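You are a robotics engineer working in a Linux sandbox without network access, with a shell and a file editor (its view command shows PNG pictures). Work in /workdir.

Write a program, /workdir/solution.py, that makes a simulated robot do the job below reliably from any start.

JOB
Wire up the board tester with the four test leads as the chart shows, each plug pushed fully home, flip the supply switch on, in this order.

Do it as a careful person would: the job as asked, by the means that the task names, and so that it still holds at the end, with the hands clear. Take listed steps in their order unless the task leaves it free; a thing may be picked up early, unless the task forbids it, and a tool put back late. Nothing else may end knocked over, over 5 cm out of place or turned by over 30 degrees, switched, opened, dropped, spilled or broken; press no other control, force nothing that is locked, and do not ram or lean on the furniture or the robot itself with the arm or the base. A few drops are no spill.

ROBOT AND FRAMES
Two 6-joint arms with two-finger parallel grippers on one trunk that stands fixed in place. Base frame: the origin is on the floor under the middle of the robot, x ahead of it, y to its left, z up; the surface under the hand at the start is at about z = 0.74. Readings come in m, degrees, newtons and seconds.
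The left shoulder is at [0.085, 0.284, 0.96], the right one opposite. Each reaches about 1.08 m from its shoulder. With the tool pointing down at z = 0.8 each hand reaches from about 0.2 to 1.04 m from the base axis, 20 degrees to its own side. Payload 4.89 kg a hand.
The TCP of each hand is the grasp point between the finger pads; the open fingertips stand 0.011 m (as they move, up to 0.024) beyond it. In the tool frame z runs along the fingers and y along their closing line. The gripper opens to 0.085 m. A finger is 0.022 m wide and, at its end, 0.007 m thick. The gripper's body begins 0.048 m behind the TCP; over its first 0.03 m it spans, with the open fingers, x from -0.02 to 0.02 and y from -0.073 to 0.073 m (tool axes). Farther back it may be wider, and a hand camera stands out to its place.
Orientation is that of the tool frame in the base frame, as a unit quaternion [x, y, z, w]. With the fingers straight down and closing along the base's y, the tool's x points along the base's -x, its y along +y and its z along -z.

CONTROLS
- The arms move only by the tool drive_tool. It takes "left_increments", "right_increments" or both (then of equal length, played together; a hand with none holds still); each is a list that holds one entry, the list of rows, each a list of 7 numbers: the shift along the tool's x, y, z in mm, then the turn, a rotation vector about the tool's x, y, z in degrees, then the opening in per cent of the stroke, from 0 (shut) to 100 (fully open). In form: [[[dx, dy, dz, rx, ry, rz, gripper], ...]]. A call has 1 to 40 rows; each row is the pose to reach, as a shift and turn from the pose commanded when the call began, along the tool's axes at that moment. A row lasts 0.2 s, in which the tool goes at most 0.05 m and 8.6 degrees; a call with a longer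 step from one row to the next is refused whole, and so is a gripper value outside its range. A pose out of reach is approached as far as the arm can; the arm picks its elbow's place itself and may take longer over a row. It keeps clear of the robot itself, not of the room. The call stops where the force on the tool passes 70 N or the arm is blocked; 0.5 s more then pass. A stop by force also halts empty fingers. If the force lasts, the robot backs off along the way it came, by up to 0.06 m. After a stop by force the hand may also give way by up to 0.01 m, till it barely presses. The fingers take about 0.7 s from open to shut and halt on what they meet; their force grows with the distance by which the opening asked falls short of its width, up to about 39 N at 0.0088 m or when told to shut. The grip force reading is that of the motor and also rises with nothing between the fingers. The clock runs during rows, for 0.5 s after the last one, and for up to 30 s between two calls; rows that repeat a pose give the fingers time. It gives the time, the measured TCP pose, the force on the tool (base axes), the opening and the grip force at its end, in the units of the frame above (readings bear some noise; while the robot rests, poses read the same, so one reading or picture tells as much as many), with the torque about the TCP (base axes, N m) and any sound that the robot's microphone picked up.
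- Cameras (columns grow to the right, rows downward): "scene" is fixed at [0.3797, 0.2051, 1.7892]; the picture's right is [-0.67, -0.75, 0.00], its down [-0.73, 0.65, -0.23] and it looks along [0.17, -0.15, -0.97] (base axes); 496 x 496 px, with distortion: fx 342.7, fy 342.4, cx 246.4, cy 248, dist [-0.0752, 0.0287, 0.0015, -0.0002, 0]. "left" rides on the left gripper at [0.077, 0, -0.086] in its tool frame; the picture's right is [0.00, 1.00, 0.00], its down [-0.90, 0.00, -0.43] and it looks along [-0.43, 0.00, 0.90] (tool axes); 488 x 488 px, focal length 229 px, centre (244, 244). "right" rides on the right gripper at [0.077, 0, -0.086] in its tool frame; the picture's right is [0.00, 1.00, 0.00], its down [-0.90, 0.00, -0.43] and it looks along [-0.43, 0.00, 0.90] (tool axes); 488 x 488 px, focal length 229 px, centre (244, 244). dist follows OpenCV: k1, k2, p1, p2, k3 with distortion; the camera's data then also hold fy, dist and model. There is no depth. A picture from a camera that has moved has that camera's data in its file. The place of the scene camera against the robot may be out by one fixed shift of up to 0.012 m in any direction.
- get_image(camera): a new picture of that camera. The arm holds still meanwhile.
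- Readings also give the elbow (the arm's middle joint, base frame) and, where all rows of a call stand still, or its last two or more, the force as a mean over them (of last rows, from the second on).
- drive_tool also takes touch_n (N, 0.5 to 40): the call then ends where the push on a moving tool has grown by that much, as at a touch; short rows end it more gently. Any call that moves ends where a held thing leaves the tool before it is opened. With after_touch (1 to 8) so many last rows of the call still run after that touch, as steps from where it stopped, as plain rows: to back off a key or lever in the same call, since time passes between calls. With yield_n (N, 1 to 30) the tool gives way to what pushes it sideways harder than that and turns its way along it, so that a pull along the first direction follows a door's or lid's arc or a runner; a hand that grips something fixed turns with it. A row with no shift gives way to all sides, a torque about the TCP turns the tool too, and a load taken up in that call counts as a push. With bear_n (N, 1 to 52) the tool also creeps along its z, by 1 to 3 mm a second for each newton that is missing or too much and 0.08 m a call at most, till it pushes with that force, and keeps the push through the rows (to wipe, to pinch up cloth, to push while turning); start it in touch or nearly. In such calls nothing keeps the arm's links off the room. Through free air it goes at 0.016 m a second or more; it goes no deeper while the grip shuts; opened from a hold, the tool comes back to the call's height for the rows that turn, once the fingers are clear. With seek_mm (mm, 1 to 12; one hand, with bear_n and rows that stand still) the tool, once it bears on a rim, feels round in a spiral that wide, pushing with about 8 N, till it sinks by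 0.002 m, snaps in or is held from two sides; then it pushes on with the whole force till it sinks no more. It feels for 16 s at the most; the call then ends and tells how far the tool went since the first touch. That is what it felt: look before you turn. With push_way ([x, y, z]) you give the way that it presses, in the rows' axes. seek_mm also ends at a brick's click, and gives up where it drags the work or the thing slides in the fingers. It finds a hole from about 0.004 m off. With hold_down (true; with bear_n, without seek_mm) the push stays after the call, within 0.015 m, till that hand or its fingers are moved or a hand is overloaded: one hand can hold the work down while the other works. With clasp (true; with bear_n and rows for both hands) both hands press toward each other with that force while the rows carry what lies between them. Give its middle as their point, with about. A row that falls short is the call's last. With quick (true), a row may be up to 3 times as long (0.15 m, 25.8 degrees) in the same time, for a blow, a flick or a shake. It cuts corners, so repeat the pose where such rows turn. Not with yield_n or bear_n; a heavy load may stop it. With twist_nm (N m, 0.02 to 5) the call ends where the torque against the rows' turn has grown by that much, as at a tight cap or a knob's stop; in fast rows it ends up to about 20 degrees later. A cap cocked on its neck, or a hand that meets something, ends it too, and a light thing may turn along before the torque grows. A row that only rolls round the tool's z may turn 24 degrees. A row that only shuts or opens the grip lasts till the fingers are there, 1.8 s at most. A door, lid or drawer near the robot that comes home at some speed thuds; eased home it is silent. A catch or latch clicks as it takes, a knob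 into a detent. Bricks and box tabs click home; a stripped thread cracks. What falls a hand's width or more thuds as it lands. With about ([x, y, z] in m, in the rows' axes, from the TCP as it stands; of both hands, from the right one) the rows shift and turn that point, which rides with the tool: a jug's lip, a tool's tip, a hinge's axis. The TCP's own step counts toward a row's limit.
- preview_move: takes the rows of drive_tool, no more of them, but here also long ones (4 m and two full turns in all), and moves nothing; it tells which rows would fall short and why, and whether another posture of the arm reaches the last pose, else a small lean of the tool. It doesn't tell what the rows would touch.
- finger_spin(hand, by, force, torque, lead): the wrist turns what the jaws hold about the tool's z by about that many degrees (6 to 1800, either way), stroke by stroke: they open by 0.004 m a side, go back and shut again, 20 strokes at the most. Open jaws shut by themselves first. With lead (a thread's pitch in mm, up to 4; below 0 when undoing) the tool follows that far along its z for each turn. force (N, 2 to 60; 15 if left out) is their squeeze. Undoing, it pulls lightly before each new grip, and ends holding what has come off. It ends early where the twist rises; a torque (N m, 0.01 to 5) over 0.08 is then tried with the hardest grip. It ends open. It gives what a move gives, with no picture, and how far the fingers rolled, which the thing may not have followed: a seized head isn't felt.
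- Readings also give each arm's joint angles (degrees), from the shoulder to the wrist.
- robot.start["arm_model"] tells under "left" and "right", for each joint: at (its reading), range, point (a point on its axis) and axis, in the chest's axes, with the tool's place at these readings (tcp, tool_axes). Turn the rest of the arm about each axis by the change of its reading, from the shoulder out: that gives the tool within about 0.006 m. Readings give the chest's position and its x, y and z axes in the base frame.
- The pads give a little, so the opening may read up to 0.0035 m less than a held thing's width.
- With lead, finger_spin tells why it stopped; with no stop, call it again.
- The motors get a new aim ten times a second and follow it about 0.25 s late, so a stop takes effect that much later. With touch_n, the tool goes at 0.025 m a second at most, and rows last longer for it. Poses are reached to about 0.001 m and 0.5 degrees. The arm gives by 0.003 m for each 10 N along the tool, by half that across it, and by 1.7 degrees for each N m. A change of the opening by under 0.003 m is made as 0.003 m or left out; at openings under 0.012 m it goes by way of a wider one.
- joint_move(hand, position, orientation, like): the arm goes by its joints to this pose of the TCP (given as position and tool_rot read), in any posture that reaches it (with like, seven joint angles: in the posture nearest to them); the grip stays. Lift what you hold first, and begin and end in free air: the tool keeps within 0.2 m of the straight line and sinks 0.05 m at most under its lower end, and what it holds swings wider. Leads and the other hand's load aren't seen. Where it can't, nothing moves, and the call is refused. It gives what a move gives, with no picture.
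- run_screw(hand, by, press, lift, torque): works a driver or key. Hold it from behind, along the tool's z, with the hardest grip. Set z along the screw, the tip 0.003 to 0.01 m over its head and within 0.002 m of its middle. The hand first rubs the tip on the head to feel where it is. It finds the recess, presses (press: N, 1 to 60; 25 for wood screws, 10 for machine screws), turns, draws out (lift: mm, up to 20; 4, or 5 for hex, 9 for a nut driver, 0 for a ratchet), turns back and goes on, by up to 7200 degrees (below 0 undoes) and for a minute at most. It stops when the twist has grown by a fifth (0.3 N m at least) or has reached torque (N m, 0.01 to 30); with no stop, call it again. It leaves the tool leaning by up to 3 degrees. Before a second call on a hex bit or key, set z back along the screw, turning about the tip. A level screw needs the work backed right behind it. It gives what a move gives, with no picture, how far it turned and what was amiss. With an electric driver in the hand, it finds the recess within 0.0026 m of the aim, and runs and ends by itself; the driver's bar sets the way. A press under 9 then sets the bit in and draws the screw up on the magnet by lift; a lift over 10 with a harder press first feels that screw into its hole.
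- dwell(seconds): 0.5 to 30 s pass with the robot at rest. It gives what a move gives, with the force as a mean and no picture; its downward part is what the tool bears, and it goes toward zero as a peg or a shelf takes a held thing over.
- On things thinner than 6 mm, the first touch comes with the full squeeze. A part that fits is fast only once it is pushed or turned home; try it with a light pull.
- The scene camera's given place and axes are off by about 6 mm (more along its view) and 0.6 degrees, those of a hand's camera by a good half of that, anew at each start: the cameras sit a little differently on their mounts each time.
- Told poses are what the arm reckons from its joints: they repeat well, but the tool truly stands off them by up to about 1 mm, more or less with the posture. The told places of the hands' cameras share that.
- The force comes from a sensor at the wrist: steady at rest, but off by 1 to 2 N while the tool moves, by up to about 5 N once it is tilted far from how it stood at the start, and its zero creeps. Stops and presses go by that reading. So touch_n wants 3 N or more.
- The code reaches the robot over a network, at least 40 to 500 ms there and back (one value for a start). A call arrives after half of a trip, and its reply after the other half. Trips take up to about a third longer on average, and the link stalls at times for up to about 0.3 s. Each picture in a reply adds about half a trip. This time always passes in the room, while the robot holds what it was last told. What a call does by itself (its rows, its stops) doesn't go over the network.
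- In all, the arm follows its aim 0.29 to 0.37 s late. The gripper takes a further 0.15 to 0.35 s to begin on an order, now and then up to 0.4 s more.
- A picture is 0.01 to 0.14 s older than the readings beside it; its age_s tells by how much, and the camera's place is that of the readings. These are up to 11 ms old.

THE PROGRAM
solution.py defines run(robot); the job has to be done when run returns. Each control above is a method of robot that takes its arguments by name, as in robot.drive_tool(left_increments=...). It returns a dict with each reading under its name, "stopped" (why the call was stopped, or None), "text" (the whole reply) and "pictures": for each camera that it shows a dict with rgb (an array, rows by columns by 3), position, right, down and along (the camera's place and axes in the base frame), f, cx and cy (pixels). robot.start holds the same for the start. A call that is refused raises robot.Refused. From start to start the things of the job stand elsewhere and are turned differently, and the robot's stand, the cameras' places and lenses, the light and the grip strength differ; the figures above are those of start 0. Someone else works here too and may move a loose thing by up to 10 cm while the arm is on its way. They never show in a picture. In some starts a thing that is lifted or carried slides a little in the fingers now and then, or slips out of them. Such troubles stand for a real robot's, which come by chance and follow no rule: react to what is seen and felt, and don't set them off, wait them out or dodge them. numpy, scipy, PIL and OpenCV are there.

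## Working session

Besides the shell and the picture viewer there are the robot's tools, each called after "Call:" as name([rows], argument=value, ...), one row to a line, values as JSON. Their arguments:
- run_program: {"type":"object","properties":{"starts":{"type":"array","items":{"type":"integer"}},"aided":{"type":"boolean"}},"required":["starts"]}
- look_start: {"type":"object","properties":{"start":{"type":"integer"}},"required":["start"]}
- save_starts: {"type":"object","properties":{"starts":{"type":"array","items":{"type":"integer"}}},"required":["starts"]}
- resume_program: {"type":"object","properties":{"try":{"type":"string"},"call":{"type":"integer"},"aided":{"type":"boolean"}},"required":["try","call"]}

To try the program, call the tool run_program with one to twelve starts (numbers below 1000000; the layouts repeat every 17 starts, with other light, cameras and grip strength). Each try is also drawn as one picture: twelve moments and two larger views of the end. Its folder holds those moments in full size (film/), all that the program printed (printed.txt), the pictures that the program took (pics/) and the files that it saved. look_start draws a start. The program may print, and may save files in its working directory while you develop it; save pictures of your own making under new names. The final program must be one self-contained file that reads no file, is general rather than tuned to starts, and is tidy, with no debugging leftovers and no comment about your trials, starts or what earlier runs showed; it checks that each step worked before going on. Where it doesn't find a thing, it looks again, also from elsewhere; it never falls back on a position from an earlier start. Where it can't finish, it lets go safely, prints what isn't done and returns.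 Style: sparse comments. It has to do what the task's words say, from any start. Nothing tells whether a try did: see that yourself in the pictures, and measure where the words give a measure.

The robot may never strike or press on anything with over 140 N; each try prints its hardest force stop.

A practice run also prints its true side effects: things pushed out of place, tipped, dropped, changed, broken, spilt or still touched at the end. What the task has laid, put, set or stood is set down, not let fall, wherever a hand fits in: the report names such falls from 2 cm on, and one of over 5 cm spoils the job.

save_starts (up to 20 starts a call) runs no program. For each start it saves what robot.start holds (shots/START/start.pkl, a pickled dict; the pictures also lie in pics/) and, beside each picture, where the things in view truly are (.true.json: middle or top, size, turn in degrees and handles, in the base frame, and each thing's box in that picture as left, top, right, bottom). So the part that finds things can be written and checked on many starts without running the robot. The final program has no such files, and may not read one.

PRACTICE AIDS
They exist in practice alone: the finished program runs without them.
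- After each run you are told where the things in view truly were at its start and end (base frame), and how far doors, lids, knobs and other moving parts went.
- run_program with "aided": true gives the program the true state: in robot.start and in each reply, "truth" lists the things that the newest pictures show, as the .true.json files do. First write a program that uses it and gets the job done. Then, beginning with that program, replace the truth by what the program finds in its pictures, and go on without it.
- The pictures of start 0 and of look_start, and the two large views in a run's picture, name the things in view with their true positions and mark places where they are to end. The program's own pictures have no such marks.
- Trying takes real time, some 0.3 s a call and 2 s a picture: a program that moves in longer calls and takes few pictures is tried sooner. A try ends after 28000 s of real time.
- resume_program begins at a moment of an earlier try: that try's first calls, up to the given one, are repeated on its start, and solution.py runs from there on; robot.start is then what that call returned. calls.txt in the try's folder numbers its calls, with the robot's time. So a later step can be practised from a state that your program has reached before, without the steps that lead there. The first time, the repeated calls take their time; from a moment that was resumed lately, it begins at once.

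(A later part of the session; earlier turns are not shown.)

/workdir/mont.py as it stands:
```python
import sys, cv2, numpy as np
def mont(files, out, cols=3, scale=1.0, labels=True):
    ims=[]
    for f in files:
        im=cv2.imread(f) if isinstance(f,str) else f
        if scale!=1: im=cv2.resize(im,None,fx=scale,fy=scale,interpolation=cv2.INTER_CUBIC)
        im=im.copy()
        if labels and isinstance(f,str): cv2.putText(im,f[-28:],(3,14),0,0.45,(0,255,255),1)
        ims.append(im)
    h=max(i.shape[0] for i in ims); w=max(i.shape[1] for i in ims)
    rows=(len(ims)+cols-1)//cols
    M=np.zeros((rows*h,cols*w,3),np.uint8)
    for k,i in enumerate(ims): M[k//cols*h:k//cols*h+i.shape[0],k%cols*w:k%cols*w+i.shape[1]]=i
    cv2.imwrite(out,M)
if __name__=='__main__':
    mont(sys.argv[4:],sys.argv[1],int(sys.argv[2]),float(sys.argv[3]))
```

```bash
cd /workdir; ls; echo ------; cat src/p1_base.py; echo ------; cat src/p2_sockets.py
```

```text
ba0.py
cal005.pkl
dev.py
lib0.py
mont.py
pics
runs
shots
solution.py
src
start0
t_plug.py
t_sock.py
tl.py
v
------
"""Wires up the board tester with its four leads, then switches the supply on."""
from collections import namedtuple

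import cv2
import numpy as np
from scipy.optimize import least_squares
from scipy.spatial.transform import Rotation as Rot

MM = 0.001
UP = np.array([0.0, 0.0, 1.0])
HANDS = ("left", "right")
TOOL_DOWN = np.diag([-1.0, 1.0, -1.0])
ROUGH_TABLE_Z = 0.74
SOCKET_HEIGHT = 0.034

# Plug frame: origin in the middle of the body, x toward the pin, z up. Sizes in m.
Shape = namedtuple("Shape", "colour length width height pin pin_width pin_height")
SHAPES = {
    "red": Shape("red", 0.034, 0.011, 0.011, 0.016, 0.004, 0.004),
    "black": Shape("black", 0.034, 0.011, 0.011, 0.016, 0.004, 0.004),
    "yellow": Shape("yellow", 0.030, 0.011, 0.011, 0.010, 0.005, 0.005),
    "usb_a": Shape("white", 0.032, 0.016, 0.009, 0.009, 0.012, 0.0045),
    "usb_c": Shape("white", 0.027, 0.0128, 0.008, 0.007, 0.0083, 0.0026),
}
SLEEVE_LENGTH = 0.008

# The chart, from left to right: socket -> (device, plug that belongs in it).
SOCKETS = {
    "supply -": ("supply", "black"),
    "supply +": ("supply", "red"),
    "tester +": ("tester", "red"),
    "tester -": ("tester", "black"),
    "tester data": ("tester", "usb_c"),
    "reader data": ("reader", "usb_a"),
    "reader 12 V": ("reader", "yellow"),
    "block 12 V": ("block", "yellow"),
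}


def unit(v):
    return v / np.linalg.norm(v, axis=-1, keepdims=True)


def turn(vector_deg):
    return Rot.from_rotvec(np.asarray(vector_deg, float), degrees=True).as_matrix()


def heading(yaw, pitch=0.0, roll=0.0):
    """Axes of something whose x points along yaw and is raised by pitch (degrees)."""
    return Rot.from_euler("ZYX", [yaw, -pitch, roll], degrees=True).as_matrix()


def angles(axes):
    yaw, dip, roll = Rot.from_matrix(axes).as_euler("ZYX", degrees=True)
    return yaw, -dip, roll


def wrap(degrees):
    return (degrees + 180.0) % 360.0 - 180.0


def corners(xs, ys, zs):
    return np.array([[x, y, z] for x in xs for y in ys for z in zs])


def finger_reach(opening):
    """How far the fingertips stand beyond the TCP."""
    return float(np.interp(opening, [0, 0.012, 0.03, 0.05, 0.07, 0.085],
                           [0.0244, 0.0243, 0.0235, 0.021, 0.0163, 0.011]))


def peak_offset(before, at, after):
    bend = before - 2 * at + after
    return float(np.clip(0.5 * (before - after) / bend, -1, 1)) if bend < 0 else 0.0


class View:
    """A hand camera's picture with its pose; mount corrects the told pose (mm, degrees)."""

    def __init__(self, picture, hand, tcp, tool, opening, mount):
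        self.rgb = np.asarray(picture["rgb"], np.float32)
        self.hand, self.tcp, self.tool, self.opening = hand, tcp, tool, opening
        self.told_position = np.array(picture["position"], float)
        axes = np.array([picture[k] for k in ("right", "down", "along")], float).T
        self.told_axes = Rot.from_matrix(axes).as_matrix()
        self.focal = np.array([picture["f"], picture.get("fy", picture["f"])], float)
        self.centre = np.array([picture["cx"], picture["cy"]], float) - 0.5
        self.dist = np.array(picture.get("dist", np.zeros(5)), float)
        self.set_mount(mount)
        self.logs = np.log(self.rgb + 12.0)
        self.logs -= self.table_colour()

    def set_mount(self, mount):
        self.position = self.told_position + self.told_axes @ mount[:3] * MM
        self.axes = self.told_axes @ turn(mount[3:])

    def table_colour(self):
        """The commonest colour of the picture's upper part, which shows the table."""
        logs = self.logs[:self.logs.shape[0] * 2 // 5:3, ::3].reshape(-1, 3)
        mode = np.median(logs, axis=0)
        for width in (0.15, 0.08, 0.08):
            tint = logs - mode
            tint -= 0.8 * tint.mean(axis=1, keepdims=True)
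            weight = np.exp(-(tint ** 2).sum(axis=1) / (2 * width ** 2)) + 1e-9
            mode = weight @ logs / weight.sum()
        return mode.astype(np.float32)

    def project(self, points):
        local = (np.asarray(points) - self.position) @ self.axes
        flat = local[..., :2] / np.maximum(local[..., 2:], 1e-3)
        if self.dist.any():
            k1, k2, p1, p2, k3 = self.dist
            x, y = np.moveaxis(np.clip(flat, -1.8, 1.8), -1, 0)
            r2 = x * x + y * y
            gain = 1 + r2 * (k1 + r2 * (k2 + r2 * k3))
            flat = np.stack([x * gain + 2 * p1 * x * y + p2 * (r2 + 2 * x * x),
                             y * gain + 2 * p2 * x * y + p1 * (r2 + 2 * y * y)], -1)
        return flat * self.focal + self.centre

    def pixel_size(self, point):
        return float((np.asarray(point) - self.position) @ self.axes[:, 2]) / self.focal[0]

    @staticmethod
    def read(image, pixels, outside=0.0):
        """Samples an image on a two-dimensional array of pixel places."""
        pixels = np.clip(pixels, -1000, 3000).astype(np.float32)
        return cv2.remap(image, pixels[..., 0], pixels[..., 1], cv2.INTER_LINEAR,
                         borderMode=cv2.BORDER_CONSTANT, borderValue=(outside,) * 3)

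    def clear(self, margin=4):
        """1 where the hand's own gripper does not hide the room."""
        half, tip = self.opening / 2, finger_reach(self.opening)
        mask = np.ones(self.rgb.shape[:2], np.uint8)
        parts = [corners((-0.034, 0.034), (-0.04, 0.04), (-0.075, -0.066)),
                 corners((-0.02, 0.02), (-0.02, 0.02), (-0.075, -0.054))]
        for side in (-1, 1):
            pad = corners((-0.011, 0.011), (side * half, side * (half + 0.008)), (tip - 0.038, tip))
            back = corners((-0.0075, 0.0075), (side * half, side * (half + 0.014)), (tip - 0.04, tip - 0.012))
            knuckle = corners((-0.0135, 0.0135), (side * (half + 0.003), side * (half + 0.029)),
                              (tip - 0.056, tip - 0.039))
            root = corners((-0.02, 0.02), (side * 0.008, side * 0.06), (-0.072, -0.068))
            parts += [pad, back, np.vstack([knuckle, root])]
        for part in parts:
            pixels = np.clip(self.project(self.tcp + part @ self.tool.T), -3000, 3000)
            cv2.fillConvexPoly(mask, cv2.convexHull(np.round(pixels).astype(np.int32)), 0)
        if margin:
            mask = cv2.erode(mask, np.ones((2 * margin + 1,) * 2, np.uint8))
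        return mask.astype(np.float32)


def plane_grid(origin, across, down, columns, rows, step):
    s = (np.arange(columns) - (columns - 1) / 2) * step
    t = (np.arange(rows) - (rows - 1) / 2) * step
    return origin + s[None, :, None] * across + t[:, None, None] * down


def tints(logs):
    """Brightness, red against green and blue against green, all relative to the table."""
    red, green, blue = np.moveaxis(logs, -1, 0)
    return np.stack([(red + green + blue) / 3, red - green, blue - green], -1)
------


# ---------------------------------------------------------------- sockets

PLATE = (0.013, 0.011, 0.0055)
HOLES = {"red": (0.0024, 0.0024), "black": (0.0024, 0.0024), "yellow": (0.0031, 0.0031),
         "usb_a": (0.0068, 0.003), "usb_c": (0.005, 0.002)}


def rounded_box(s, t, half_width, half_height, radius):
    ds, dt = np.abs(s) - half_width + radius, np.abs(t) - half_height + radius
    return np.hypot(np.maximum(ds, 0), np.maximum(dt, 0)) + np.minimum(np.maximum(ds, dt), 0) - radius


def fit_plate(view, guess, yaw, kind, search=0.006, window=(0.018, 0.0135), clear=None):
    """Finds a socket's middle near guess, in the plane of its face. Returns point and quality."""
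    step = 0.4 * MM
    across = -heading(yaw)[:, 1]
    nx, ny, extra = int(window[0] / step), int(window[1] / step), int(search / step) + 1
    pixels = view.project(plane_grid(guess, across, -UP, 2 * (nx + extra) + 1, 2 * (ny + extra) + 1, step))
    patch = view.read(view.rgb, pixels)
    scale = np.array([np.linalg.norm(view.project(guess + step * d) - view.project(guess)) for d in (across, UP)])
    if scale.min() < 0.07:
        return guess, 0.0
    pad = 12
    s, t = np.meshgrid(np.arange(-nx - pad, nx + pad + 1) * step, np.arange(-ny - pad, ny + pad + 1) * step)
    hole_width, hole_height = HOLES[kind]
    radius = hole_width if hole_width == hole_height else 0.3 * MM
    hole = rounded_box(s, t, hole_width, hole_height, radius)
    shapes = [hole, hole - 1.1 * MM]
    if window[1] > PLATE[1]:
        shapes.append(rounded_box(s, t, *PLATE))
    layers = [cv2.GaussianBlur(np.clip(0.5 - d / step, 0, 1), (0, 0), 0.8 / scale[0], sigmaY=0.8 / scale[1])
              for d in shapes]
    layers = [layer[pad:-pad, pad:-pad] for layer in [np.ones_like(s), s, t] + layers]
    basis = np.linalg.qr(np.stack([layer.ravel() for layer in layers], 1))[0]
    basis = basis.T.reshape(-1, 2 * ny + 1, 2 * nx + 1).astype(np.float32)
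    patch -= patch.mean(axis=(0, 1))
    power = [sum(cv2.matchTemplate(patch[..., c], b, cv2.TM_CCORR) ** 2 for c in range(3)) for b in basis]
    box = np.ones_like(basis[0])
    total = cv2.matchTemplate((patch ** 2).sum(axis=2), box, cv2.TM_CCORR)
    quality = sum(power[3:]) / (np.maximum(total - sum(power[:3]), 0) + 6.0 * box.size)
    seen = view.read(view.clear() if clear is None else clear, pixels)
    quality[cv2.matchTemplate(seen, box / box.size, cv2.TM_CCORR) < 0.995] = 0
    row, column = np.unravel_index(np.argmax(quality), quality.shape)
    if not (0 < row < 2 * extra and 0 < column < 2 * extra) or quality[row - 1:row + 2, column - 1:column + 2].min() <= 0:
        return guess, 0.0
    ds = column - extra + peak_offset(*quality[row, column - 1:column + 2])
    dt = row - extra + peak_offset(*quality[row - 1:row + 2, column])
    return guess + step * (ds * across - dt * UP), float(quality[row, column])


PLATE_TINTS = {"red": (-0.6, 1.15, -0.08), "black": (-1.15, 0.0, 0.02), "white": (0.26, 0.12, -0.1),
               "yellow": (-0.36, 0.35, -1.15)}
FACE_TINTS = {"supply": (0.1, 0.13, -0.16), "tester": (-0.54, -0.32, 0.33), "reader": (-0.42, 0.62, -0.71),
              "block": (-0.49, 0.08, -0.06)}


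def tint_miss(seen, known):
    """Squared distance between colours; saturated ones may be paler or deeper."""
    known = np.asarray(known, np.float32)
    spread = np.array([0.3, 0.07 + 0.25 * abs(known[1]), 0.07 + 0.25 * abs(known[2])], np.float32)
    return (((seen - known) / spread) ** 2).sum(axis=-1)


def spot_sockets(view, height):
    """Scans upright planes for plates on their devices' faces. Returns candidates by socket."""
    step, columns = 0.002, 600
    depths = view.position[0] + np.arange(0.08, 0.62, 0.005)
    ys = view.position[1] + (np.arange(columns) - columns / 2) * step
    zs = height + np.arange(-7, 8) * step
    grid = np.stack(np.meshgrid(depths, zs, ys, indexing="ij"), -1)[..., [0, 2, 1]]
    pixels = view.project(grid).reshape(-1, columns, 2)
    colours = tints(view.read(view.logs, pixels)).reshape(*grid.shape)
    clear = view.clear()
    seen = view.read(clear, pixels).reshape(grid.shape[:3]).min(axis=1) > 0.99

    def patch(dy, dz):
        return np.roll(colours[:, 6 + dz:9 + dz].mean(axis=1), dy, axis=1)

    plate = [patch(dy, dz) for dy, dz in ((-5, 0), (5, 0), (-3, 3), (3, 3), (-3, -3), (3, -3))]
    face = [patch(dy, dz) for dy in (-9, 9) for dz in (-3, 3)] + [colours[:, 14]]
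    found = {}
    for name, (device, kind) in SOCKETS.items():
        miss = np.mean([tint_miss(p, PLATE_TINTS[SHAPES[kind].colour]) for p in plate], axis=0)
        miss += np.mean([tint_miss(p, FACE_TINTS[device]) for p in face], axis=0)
        miss[~(seen & np.roll(seen, 9, axis=1) & np.roll(seen, -9, axis=1))] = np.inf
        found[name] = []
        for _ in range(3):
            i, j = np.unravel_index(np.argmin(miss), miss.shape)
            if miss[i, j] > 14:
                break
            point, quality = fit_plate(view, np.array([depths[i], ys[j], height]), 0.0, kind, clear=clear)
            if quality > 0.75:
                found[name].append((point, miss[i, j]))
            miss[max(i - 5, 0):i + 6, max(j - 10, 0):j + 11] = np.inf
    return found


def pick_row(candidates):
    """Chooses one candidate a socket so that they stand in a line, in the chart's order."""
    flat = [(i, p, miss) for i, name in enumerate(SOCKETS) for p, miss in candidates.get(name, ())]
    best, best_score = {}, 0.0
    for i, a, _ in flat:
        for j, b, _ in flat:
            span = (a - b)[:2]
            if j <= i or not 0.03 * (j - i) < np.linalg.norm(span) < 0.16 * (j - i) or span[1] < 2 * abs(span[0]):
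                continue
            along = unit(span)
            chosen = {}
            for k, p, miss in flat:
                run, off = (a - p)[:2] @ along, (a - p)[:2] @ [along[1], -along[0]]
                in_order = abs(run) < 0.02 if k == i else 0.025 < run / (k - i) < 0.17
                score = 1 - miss / 40 - abs(off) / 0.05
                if abs(off) < 0.018 and in_order and score > chosen.get(k, (None, 0))[1]:
                    chosen[k] = (p, score)
            total = sum(score for _, score in chosen.values())
            if total > best_score:
                best, best_score = chosen, total
    names = list(SOCKETS)
    return {names[k]: best[k][0] for k in sorted(best)}


def row_yaw(points):
    """The direction in which plugs go into the row of sockets, in degrees."""
    points = np.array(list(points))
    return float(-np.degrees(np.arctan(np.polyfit(points[:, 1], points[:, 0], 1)[0])))


def sight_sockets(view, places, yaw, search):
    clear, sightings = view.clear(), []
    for name, place in places.items():
        point, quality = fit_plate(view, place, yaw, SOCKETS[name][1], search, clear=clear)
        if quality > 0.85:
            sightings.append((view, name, view.project(point)))
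    return sightings


def adjust(sightings, places, mounts):
    """Solves for the sockets' places and for how each camera truly sits on its hand."""
    names = list(places)
    start = np.array([places[name] for name in names])
    groups = {}
    for view, name, pixel in sightings:
        groups.setdefault(view, []).append((names.index(name), pixel))
    groups = [(view, [i for i, _ in seen], np.array([p for _, p in seen])) for view, seen in groups.items()]

    def misfit(x):
        points = start + x[12:].reshape(-1, 3) * MM
        out = []
        for view, which, pixels in groups:
            view.set_mount(x[:6] if view.hand == "left" else x[6:12])
            out.append(((view.project(points[which]) - pixels) / 0.2).ravel())
        line = np.polyval(np.polyfit(points[:, 1], points[:, 0], 1), points[:, 1])
        out += [x[:12] / np.tile([2.5, 2.5, 2.5, 0.3, 0.3, 0.3], 2), x[12:] / 20,
                (points[:, 2] - points[:, 2].mean()) / (0.5 * MM), (points[:, 0] - line) / (0.6 * MM)]
        return np.concatenate(out)

    x = np.concatenate([mounts["left"], mounts["right"], np.zeros(start.size)])
    x = least_squares(misfit, x, loss="soft_l1", f_scale=2.0, max_nfev=25).x
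    error = 0.2 * np.sqrt(np.mean(misfit(x)[:2 * len(sightings)] ** 2))
    return dict(zip(names, start + x[12:].reshape(-1, 3) * MM)), {"left": x[:6], "right": x[6:12]}, error
```

```bash
cd /workdir; cat src/p3_plugs.py; echo ------; cat lib0.py; echo ------; cat dev.py; echo -----; cat solution.py
```

```text
# ---------------------------------------------------------------- plugs

Plug = namedtuple("Plug", "kind centre axes quality")
EDGE_RADIUS = 0.0011
HIDDEN_BY = {"body": ("pin", "sleeve", "cord"), "top": ("sleeve",), "pin": ("body",), "sleeve": ("body",)}
TRACED = {"red": ("body", "sleeve", "pin"), "black": ("body", "sleeve", "pin"), "yellow": ("body", "sleeve"),
          "white": ("top", "sleeve")}


def ramp(value, low, high):
    return np.clip((value - low) / (high - low), 0, 1).astype(np.float32)


class Row:
    """The line of the devices' faces, and the table's height."""

    def __init__(self, places):
        self.yaw = row_yaw(places.values())
        self.inward, self.left, _ = heading(self.yaw).T
        self.middle = np.mean(list(places.values()), axis=0)
        self.table = self.middle[2] - SOCKET_HEIGHT

    def gap(self, points):
        """Distance in front of the faces."""
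        return (self.middle - points) @ self.inward

    def side(self, points):
        return (points - self.middle) @ self.left

    def point(self, gap, side, height):
        return self.middle - gap * self.inward + side * self.left + (height - SOCKET_HEIGHT) * UP


def plug_parts(shape):
    """Convex parts of a plug, each as points in its frame and a radius round them."""
    x, y, z = (size / 2 - EDGE_RADIUS for size in (shape.length, shape.width, shape.height))
    rear, front = -shape.length / 2, shape.length / 2
    radius = shape.pin_height / 2 if shape.colour != "white" else 0.0005
    pin_y, pin_z = shape.pin_width / 2 - radius, shape.pin_height / 2 - radius
    return {
        "body": (corners((-x, x), (-y, y), (-z, z)), EDGE_RADIUS),
        "top": (corners((-x, x), (-y, y), (z,)), EDGE_RADIUS),
        "pin": (corners((front, front + shape.pin - radius), (-pin_y, pin_y), (-pin_z, pin_z)), radius),
        "sleeve": (corners((rear - SLEEVE_LENGTH + 0.002, rear), (0.0,), (0.0,)), 0.0028),
        "cord": (corners((rear - SLEEVE_LENGTH - 0.012, rear - SLEEVE_LENGTH), (0.0,), (0.0,)), 0.0022),
    }


def outline(view, plug, names, margin=0.0):
    """1 on the pixels that these parts of a plug cover."""
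    mask = np.zeros(view.rgb.shape[:2], np.uint8)
    parts = plug_parts(SHAPES[plug.kind])
    for name in names:
        points, radius = parts[name]
        points = plug.centre + points @ plug.axes.T
        size = view.pixel_size(points.mean(axis=0))
        if size > 1e-4:
            hull = cv2.convexHull(np.round(np.clip(view.project(points), -900, 1400) * 8).astype(np.int32))
            cv2.fillConvexPoly(mask, hull, 1, shift=3)
            cv2.polylines(mask, [hull], True, 1, max(1, round(2 * (radius / size + margin))), shift=3)
    return mask.astype(np.float32)


class Sight:
    """A view sorted into the leads' colours; usable marks where the table is the background."""

    def __init__(self, view, row, seated=()):
        self.view = view
        floor = np.array([row.point(g, s, 0) for g in np.linspace(0.001, 0.5, 60) for s in np.linspace(-0.9, 0.9, 90)])
        floor = floor[(floor - view.position) @ view.axes[:, 2] > 0.02]
        table = np.zeros(view.rgb.shape[:2], np.uint8)
        if len(floor):
            cv2.fillConvexPoly(table, cv2.convexHull(np.round(view.project(floor)).astype(np.int32)), 1)
        self.table = table.astype(np.float32)
        self.open = view.clear(2) * self.table
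        self.usable = self.open.copy()
        for plug in seated:
            self.usable *= 1 - outline(view, plug, ("body", "sleeve"), 2.5)
        colours = tints(cv2.GaussianBlur(view.logs, (0, 0), 0.5))
        weight = np.exp(-(colours[..., 1] ** 2 + colours[..., 2] ** 2) / 0.005) * self.open
        small = cv2.resize(np.dstack([colours * weight[..., None], weight]).astype(np.float32), None,
                           fx=0.25, fy=0.25, interpolation=cv2.INTER_AREA)
        small = cv2.GaussianBlur(small, (0, 0), 5)
        local = cv2.resize(small[..., :3] / (small[..., 3:] + 0.002), weight.shape[::-1])
        light, red, blue = np.moveaxis(colours - local, -1, 0)
        warm = red - blue
        self.light = light
        streak = np.minimum(cv2.morphologyEx(light, cv2.MORPH_CLOSE, np.ones((7, 7), np.uint8)), 0) - light
        self.stuff = ramp(warm + 0.25 * np.maximum(-light - 0.5, 0) + 0.4 * np.maximum(light - 0.15, 0)
                          + 0.4 * np.maximum(streak - 0.15, 0), 0.08, 0.18)
        plain = self.stuff * ramp(warm, 0.62, 0.42)
        self.maps = {
            "red": ramp(red + 0.55 * blue, 0.25, 0.55),
            "yellow": ramp(-blue - 1.5 * red, 0.05, 0.3),
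            "white": plain * ramp(light, -0.3, -0.1),
            "black": plain * ramp(light, -0.05, -0.25),
        }


def edge_samples(view, plug, names):
    """Points on a plug's silhouette: place in its frame, radius, outward normal, part."""
    parts = plug_parts(SHAPES[plug.kind])
    samples = []
    for name in names:
        points, radius = parts[name]
        points = np.unique(points.round(6), axis=0)
        pixels = view.project(plug.centre + points @ plug.axes.T)
        order = cv2.convexHull(pixels.astype(np.float32), returnPoints=False).ravel()
        middle, found = pixels.mean(axis=0), []
        for i, j in zip(order, np.roll(order, -1)):
            span = pixels[j] - pixels[i]
            length = np.linalg.norm(span)
            if length < 2:
                continue
            normal = np.array([span[1], -span[0]]) / length
            if len(order) > 2 and normal @ (pixels[i] - middle) < 0:
                normal = -normal
            count = max(1, int(length / 2))
            found += [(points[i] + (points[j] - points[i]) * (k + 0.5) / count, normal) for k in range(count)]
        if name == "pin" and len(points) == 2:
            ahead = unit(pixels[1] - pixels[0])
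            found += [(points[1], turn([0, 0, a])[:2, :2] @ ahead) for a in (-25, 0, 25)]
        if not found:
            continue
        local, normals = (np.array(x) for x in zip(*found))
        others = outline(view, plug, HIDDEN_BY[name], 1.0)
        at = view.project(plug.centre + local @ plug.axes.T) + normals * radius / view.pixel_size(plug.centre)
        free = view.read(others, np.stack([at, at + 2 * normals], 1)).max(axis=1) < 0.3
        samples += [(p, radius, n, name) for p, n in zip(local[free], normals[free])]
    return samples


def find_edges(sight, plug, names, search, usable):
    """Looks for the silhouette near where the plug would show. Returns matches and the count tried."""
    view = sight.view
    samples = edge_samples(view, plug, names)
    if not samples:
        return None, 0
    local, radius, normals, part = (np.array(x) for x in zip(*samples))
    at = view.project(plug.centre + local @ plug.axes.T) + normals * (radius / view.pixel_size(plug.centre))[:, None]
    offsets = np.arange(-search - 3, search + 3.01, 0.5)
    lines = at[:, None] + offsets[None, :, None] * normals[:, None]
    middle = len(offsets) // 2
    tried = view.read(usable, lines)[:, middle - 2:middle + 6].min(axis=1) > 0.9
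    own = view.read(sight.maps[SHAPES[plug.kind].colour], lines)
    own = np.where((part == "pin")[:, None], view.read(sight.stuff, lines), own)
    if "top" in part:
        light = view.read(sight.light, lines)
        brightest = np.maximum(np.percentile(light * own, 85, axis=1, keepdims=True), 0.1)
        own = np.where((part == "top")[:, None], own * ramp(light - brightest, -0.35, -0.1), own)
    total = np.cumsum(own, axis=1)
    drop = ((total[:, 5:-7] - total[:, 1:-11]) - (total[:, 10:-2] - total[:, 6:-6])) / 4
    best = np.argmax(drop - 0.3 * (offsets[6:-6] / (search + 1)) ** 2, axis=1)
    good = tried & (drop[np.arange(len(best)), best] > 0.45)
    edge = at + offsets[6:-6][best][:, None] * normals
    fine = np.arange(-2.5, 2.51, 0.25)
    for _ in range(2):
        profile = view.read(view.rgb, edge[:, None] + fine[None, :, None] * normals[:, None])
        inside, outside = profile[:, :4].mean(axis=1), profile[:, -4:].mean(axis=1)
        contrast = inside - outside
        share = np.einsum("nkc,nc->nk", profile - outside[:, None], contrast) / ((contrast ** 2).sum(axis=1)[:, None] + 1)
        edge += normals * np.clip(0.25 * (np.clip(share, 0, 1).sum(axis=1) - len(fine) / 2), -0.8, 0.8)[:, None]
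    return (view, local[good], radius[good], normals[good], edge[good]), int(tried.sum())


def fit_plug(sights, guess, spread, searches=(6, 3, 2), prior=None, masks=None):
    """Fits a plug's pose to its silhouettes; spread is the doubt about prior (mm, degrees)."""
    prior = prior or guess
    names = TRACED[SHAPES[guess.kind].colour]
    masks = masks or [sight.usable for sight in sights]
    x = np.concatenate([prior.axes.T @ (guess.centre - prior.centre) / MM,
                        Rot.from_matrix(prior.axes.T @ guess.axes).as_rotvec(degrees=True), [0.0]])
    spread = np.append(spread, 0.25)

    def posed(x, quality=0.0):
        return Plug(guess.kind, prior.centre + prior.axes @ x[:3] * MM, prior.axes @ turn(x[3:6]), quality)

    def misses(x):
        plug = posed(x)
        return np.concatenate([
            ((view.project(plug.centre + local @ plug.axes.T) - edge) * normals).sum(axis=1)
            + radius / view.pixel_size(plug.centre) + x[6] for view, local, radius, normals, edge in matches])

    for search in searches:
        results = [find_edges(sight, posed(x), names, search, mask) for sight, mask in zip(sights, masks)]
        matches = [match for match, _ in results if match is not None and len(match[1])]
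        tried = sum(count for _, count in results)
        if sum(len(match[1]) for match in matches) < 8:
            return posed(x)
        for _ in range(4):
            miss = misses(x)
            slopes = np.stack([(misses(x + 0.05 * e) - miss) / 0.05 for e in np.eye(7)], 1)
            weight = 1 / (1 + (miss / (0.25 * search + 0.2)) ** 2) / 0.8 ** 2
            normal = slopes.T @ (slopes * weight[:, None]) + np.diag(1 / spread ** 2)
            x = x - np.linalg.solve(normal, slopes.T @ (weight * miss) + x / spread ** 2)
    return posed(x, float((np.abs(misses(x)) < 1.0).sum() / max(tried, 15)))


LYING = np.array([10, 10, 0.4, 1.5, 1.0, 15])
LOOSE = np.array([10, 10, 3, 3, 6, 15])


def spot_plugs(sight, row, kind):
    """Finds loose plugs of one kind on the table."""
    shape, view = SHAPES[kind], sight.view
    origin = row.point(0.19, row.side(view.position), 0)
    grid = plane_grid(origin, row.inward, row.left, 420, 700, MM)
    own = sight.maps[shape.colour] * sight.usable
    low, middle, high = (view.read(own, view.project(grid + z * UP))
                         for z in (0.002, shape.height / 2, shape.height - 0.001))
    foot = np.minimum(low, high)
    cord = cv2.dilate(middle, np.ones((3, 3), np.uint8))
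    rows, columns = np.nonzero(cv2.blur(foot, (7, 7))[40:-40:2, 12:-12:2] > 0.6)
    places = np.stack([columns * 2 + 12, rows * 2 + 40], 1)[:20000]
    if not len(places):
        return []
    x, y, pin = shape.length / 2 / MM, shape.width / 2 / MM, shape.pin / MM
    tests = [
        (foot, 1.0, corners(np.linspace(2 - x, x - 2, 7), (1.7 - y, 0, y - 1.7), (0,))),
        (foot, -0.45, corners(np.linspace(-x, x, 6), (-y - 2.5, y + 2.5), (0,))),
        (foot, -0.25, np.vstack([corners((-x - 3, -x - 8), (-5.5, 5.5), (0,)), corners((x + 2.5,), (-y, y), (0,))])),
        (cord, 0.4, corners(-x - np.array([4, 8, 12, 16, 20]), (0,), (0,))),
        (middle, -0.25, corners(x + pin + np.array([3, 6, 9]), (-2, 0, 2), (0,))),
    ]
    if shape.colour != "white":
        tests.append((middle, -0.25, corners(x + np.array([4, 6, 8]), (0,), (0,))))
    yaws = np.arange(-180, 180, 10)
    scores = np.zeros((len(yaws), len(places)))
    for score, yaw in zip(scores, yaws):
        for image, gain, points in tests:
            score += gain * View.read(image, places[:, None] + (points @ heading(yaw).T)[None, :, :2]).mean(axis=1)
    found = []
    for _ in range(4):
        i, j = np.unravel_index(np.argmax(scores), scores.shape)
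        if scores[i, j] < 0.7:
            break
        centre = grid[places[j, 1], places[j, 0]] + shape.height / 2 * UP
        plug = fit_plug([sight], Plug(kind, centre, heading(row.yaw + yaws[i]), 0.0), LYING, (3, 2))
        lead_out = plug.centre + np.outer(-shape.length / 2 - np.arange(4, 20) * MM, plug.axes[:, 0])
        pixels = view.project(np.stack([lead_out, lead_out - 0.002 * UP]))
        trailing = view.read(cv2.dilate(np.maximum(own, 1 - sight.usable), np.ones((3, 3), np.uint8)), pixels, 1.0)
        quality = plug.quality * min(scores[i, j] / 1.25, 1) * (0.6 + 0.4 * trailing.max(axis=0).mean())
        if quality > 0.45:
            found.append(plug._replace(quality=float(quality)))
        near = (places - places[j]) @ heading(yaws[i])[:2, :2]
        scores[:, (np.abs(near[:, 0]) < x + 8) & (np.abs(near[:, 1]) < y + 3)] = 0
    return found


def loose_plugs(sight, row, kinds):
    """The plugs of these kinds in one picture, the likeliest first."""
    kept = []
    for plug in sorted((p for kind in kinds for p in spot_plugs(sight, row, kind)), key=lambda p: -p.quality):
        offsets = [np.abs(other.axes.T @ (plug.centre - other.centre)) for other in kept]
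        if not any(offset[0] < 0.033 and offset[1] < 0.009 for offset in offsets):
            kept.append(plug)
    return kept
------
import numpy as np, cv2, pickle
from scipy.spatial.transform import Rotation as Rot
DOWN = np.diag([-1.0, 1.0, -1.0])
def pose_R(yaw=0.0, pitch=0.0, roll=0.0):
    return Rot.from_euler('ZXY', [yaw, roll, -pitch], degrees=True).as_matrix() @ DOWN
class Bot:
    def __init__(s, robot):
        s.r = robot; s.last = robot.start; s.grip = {'left': 100.0, 'right': 100.0}
        s.cmd={h:s.pose(h) for h in s.grip}
    def pose(s, h):
        return np.array(s.last[h+'_position']), Rot.from_quat(s.last[h+'_tool_rot']).as_matrix()
    def sync(s,h):
        p,R=s.pose(h); f=R.T@np.array(s.last[h+'_ft_force']); t=np.array(s.last[h+'_torque'])
        s.cmd[h]=(p-R@(f*[0.00015,0.00015,0.0003]), Rot.from_rotvec(-t*1.7,degrees=True).as_matrix()@R)
    def move(s, h, p=None, R=None, g=None, step=0.04, turn=7.5, hold=0, **kw):
        p0, R0 = s.cmd[h]
        p=p0 if p is None else np.array(p,float); R=R0 if R is None else R
        if g is not None: s.grip[h] = g
        d = R0.T @ (p-p0); rv = Rot.from_matrix(R0.T @ R).as_rotvec(degrees=True)
        n = max(1, int(np.ceil(max(np.linalg.norm(d)/step, np.linalg.norm(rv)/turn))))
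        rows = [[*(d*1000*k/n), *(rv*k/n), s.grip[h]] for k in range(1, n+1)]
        rows=[[float(x) for x in r] for r in rows + rows[-1:]*hold]
        s.last = s.r.drive_tool(**{h+'_increments': [rows]}, **kw)
        s.cmd[h]=(p,R)
        if s.last['stopped'] or 'bear_n' in kw or 'yield_n' in kw: s.sync(h)
        elif np.linalg.norm(s.last[h+'_ft_force'])<2.5 and np.linalg.norm(s.pose(h)[0]-p)>0.0013: s.sync(h)
        return s.last
    def look(s, c, name=None):
        r = s.r.get_image(camera=c)
        return r['pictures'][c]
def st(b,h,tag,full=False):
    r=b.last; print(tag, r['time_s'], np.round(np.array(r[h+'_position'])*1000,1), np.round(Rot.from_matrix(b.pose(h)[1]@DOWN.T).as_rotvec(degrees=True),1), r[h+'_ft_force'], r[h+'_grip_width'], [l[:300 if full else 25] for l in r['text'].split('\n') if not l.startswith(('left_','right_','chest','time','left j','right j'))])
------
import glob, json, os, pickle
import numpy as np
for f in sorted(glob.glob('/workdir/src/p*.py')): exec(compile(open(f).read(), f, 'exec'))
from mont import mont
CAMR=np.array([[0,1,0],[-0.9026,0,-0.4305],[-0.4305,0,0.9026]]).T
def loadv(f,opening=0.085,mount=np.zeros(6)):
    f=f[:-4]; d=json.load(open(f+'.json')); d['rgb']=cv2.imread(f+'.png')[:,:,::-1].copy()
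    A=np.array([d[k] for k in ('right','down','along')]).T; tool=Rot.from_matrix(A@CAMR.T).as_matrix()
    tcp=np.array(d['position'])-tool@[0.0767,0,-0.0856]
    v=View(d,f.split('_')[-1],tcp,tool,opening,mount); v.name=f; return v
def truth(s):
    T={}
    for c in ['scene','left','right']:
        for t in json.load(open(f'/workdir/shots/{s%17}/pics/000_{c}.true.json'))['things']: T[(t['name'],tuple(t['centre']))]=t
    return list(T.values())
OFF=dict(zip(SOCKETS,[-0.017,-0.065,-0.181,-0.229,-0.3045,-0.434,-0.510,-0.640]))
def true_sockets(s):
    sw=[t for t in truth(s) if 'switch' in t['name']][0]['centre']
    return {k:np.array([sw[0]-0.07,sw[1]+o,0.774]) for k,o in OFF.items()}
def u8(v): return np.clip(v.rgb,0,255).astype(np.uint8)[:,:,::-1].copy()
def true_plugs(things):
    out=[]
    for t in things:
        if 'plug' not in t['name']: continue
        k=t['name'].split()[0]
        if k=='white': k='usb_a' if t['size'][2]>0.045 else 'usb_c'
        sh=SHAPES[k]; A=heading(t['yaw']+90); p=np.array(t['centre'])-A[:,0]*(sh.pin-0.008)/2
        if p[2]<0.7465: p[2]=0.74+sh.height/2
        out.append((k,p,A))
    return out
def views005(s):
    P,M=pickle.load(open('/workdir/cal005.pkl','rb'))[s]
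    return [loadv(f,0.085,M[f.split('_')[-1][:-4]]) for f in sorted(glob.glob(f'/workdir/runs/005_start{s}/pics/*t.png'))[2:]]
def draw(v,plugs,im=None,z=1):
    im=cv2.resize(u8(v),None,fx=z,fy=z,interpolation=cv2.INTER_CUBIC) if im is None else im
    for p in plugs:
        for loc,r,n,name in edge_samples(v,p,('body','sleeve','pin')):
            q=(v.project(p.centre+p.axes@loc)+n*r/v.pixel_size(p.centre)+0.5)*z-0.5
            cv2.circle(im,tuple(np.round(q).astype(int).tolist()),0 if z<3 else 1,(0,255,0),-1)
    return im
-----
import numpy as np, cv2, pickle
from scipy.spatial.transform import Rotation as Rot
DOWN = np.diag([-1.0, 1.0, -1.0])
def pose_R(yaw=0.0, pitch=0.0, roll=0.0):
    return Rot.from_euler('ZXY', [yaw, roll, -pitch], degrees=True).as_matrix() @ DOWN
class Bot:
    def __init__(s, robot):
        s.r = robot; s.last = robot.start; s.grip = {'left': 100.0, 'right': 100.0}
        s.cmd={h:s.pose(h) for h in s.grip}
    def pose(s, h):
        return np.array(s.last[h+'_position']), Rot.from_quat(s.last[h+'_tool_rot']).as_matrix()
    def sync(s,h):
        p,R=s.pose(h); f=R.T@np.array(s.last[h+'_ft_force']); t=np.array(s.last[h+'_torque'])
        s.cmd[h]=(p-R@(f*[0.00015,0.00015,0.0003]), Rot.from_rotvec(-t*1.7,degrees=True).as_matrix()@R)
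    def move(s, h, p=None, R=None, g=None, step=0.04, turn=7.5, hold=0, **kw):
        p0, R0 = s.cmd[h]
        p=p0 if p is None else np.array(p,float); R=R0 if R is None else R
        if g is not None: s.grip[h] = g
        d = R0.T @ (p-p0); rv = Rot.from_matrix(R0.T @ R).as_rotvec(degrees=True)
        n = max(1, int(np.ceil(max(np.linalg.norm(d)/step, np.linalg.norm(rv)/turn))))
        rows = [[*(d*1000*k/n), *(rv*k/n), s.grip[h]] for k in range(1, n+1)]
        rows=[[float(x) for x in r] for r in rows + rows[-1:]*hold]
        s.last = s.r.drive_tool(**{h+'_increments': [rows]}, **kw)
        s.cmd[h]=(p,R)
        if s.last['stopped'] or 'bear_n' in kw or 'yield_n' in kw: s.sync(h)
        elif np.linalg.norm(s.last[h+'_ft_force'])<2.5 and np.linalg.norm(s.pose(h)[0]-p)>0.0013: s.sync(h)
        return s.last
    def look(s, c, name=None):
        r = s.r.get_image(camera=c)
        return r['pictures'][c]
def st(b,h,tag,full=False):
    r=b.last; print(tag, r['time_s'], np.round(np.array(r[h+'_position'])*1000,1), np.round(Rot.from_matrix(b.pose(h)[1]@DOWN.T).as_rotvec(degrees=True),1), r[h+'_ft_force'], r[h+'_grip_width'], [l[:300 if full else 25] for l in r['text'].split('\n') if not l.startswith(('left_','right_','chest','time','left j','right j'))])
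CAM=np.array([0.077,0,-0.086])
def both(b,tg):
    inc={}; n=1
    for h,(p,R) in tg.items():
        p0,R0=b.cmd[h]; d=R0.T@(np.array(p)-p0); rv=Rot.from_matrix(R0.T@R).as_rotvec(degrees=True)
        inc[h]=(d,rv); n=max(n,int(np.ceil(max(np.linalg.norm(d)/0.045,np.linalg.norm(rv)/8))))
    b.last=b.r.drive_tool(**{h+'_increments':[[[*map(float,d*1000*k/n),*map(float,rv*k/n),100.0] for k in range(1,n+1)]] for h,(d,rv) in inc.items()})
    for h,(p,R) in tg.items():
        b.cmd[h]=(np.array(p),R); e=np.linalg.norm(b.pose(h)[0]-p)
        if e>0.002 or b.last['stopped']: print(h,'off',round(e,4),b.last['stopped']); b.sync(h)
    for h in tg: b.look(h)
def cam(c,yaw,pitch):
    R=pose_R(yaw,pitch); return np.array(c)-R@CAM,R
def run(robot):
    b=Bot(robot)
    both(b,{'left':([0.60,0.20,0.98],pose_R(0,25)),'right':([0.60,-0.22,0.98],pose_R(0,25))})
    sw=[t for t in b.last.get('truth',[])+robot.start['truth'] if t['name']=='supply switch'][0]['centre']
    xf=sw[0]-0.07; yl=sw[1]-0.12; yr=sw[1]-0.48
    for dx,dy,z,yaw,pitch in [(-0.17,0,0.90,0,40),(-0.14,-0.07,0.94,25,15),(-0.14,0.07,0.94,-25,15),(-0.11,0,0.96,0,0),(-0.16,0,1.02,0,0)]:
        both(b,{'left':cam([xf+dx,yl+dy,z],yaw,pitch),'right':cam([xf+dx,yr+dy,z],yaw,pitch)})
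    print(b.last['time_s'])
```

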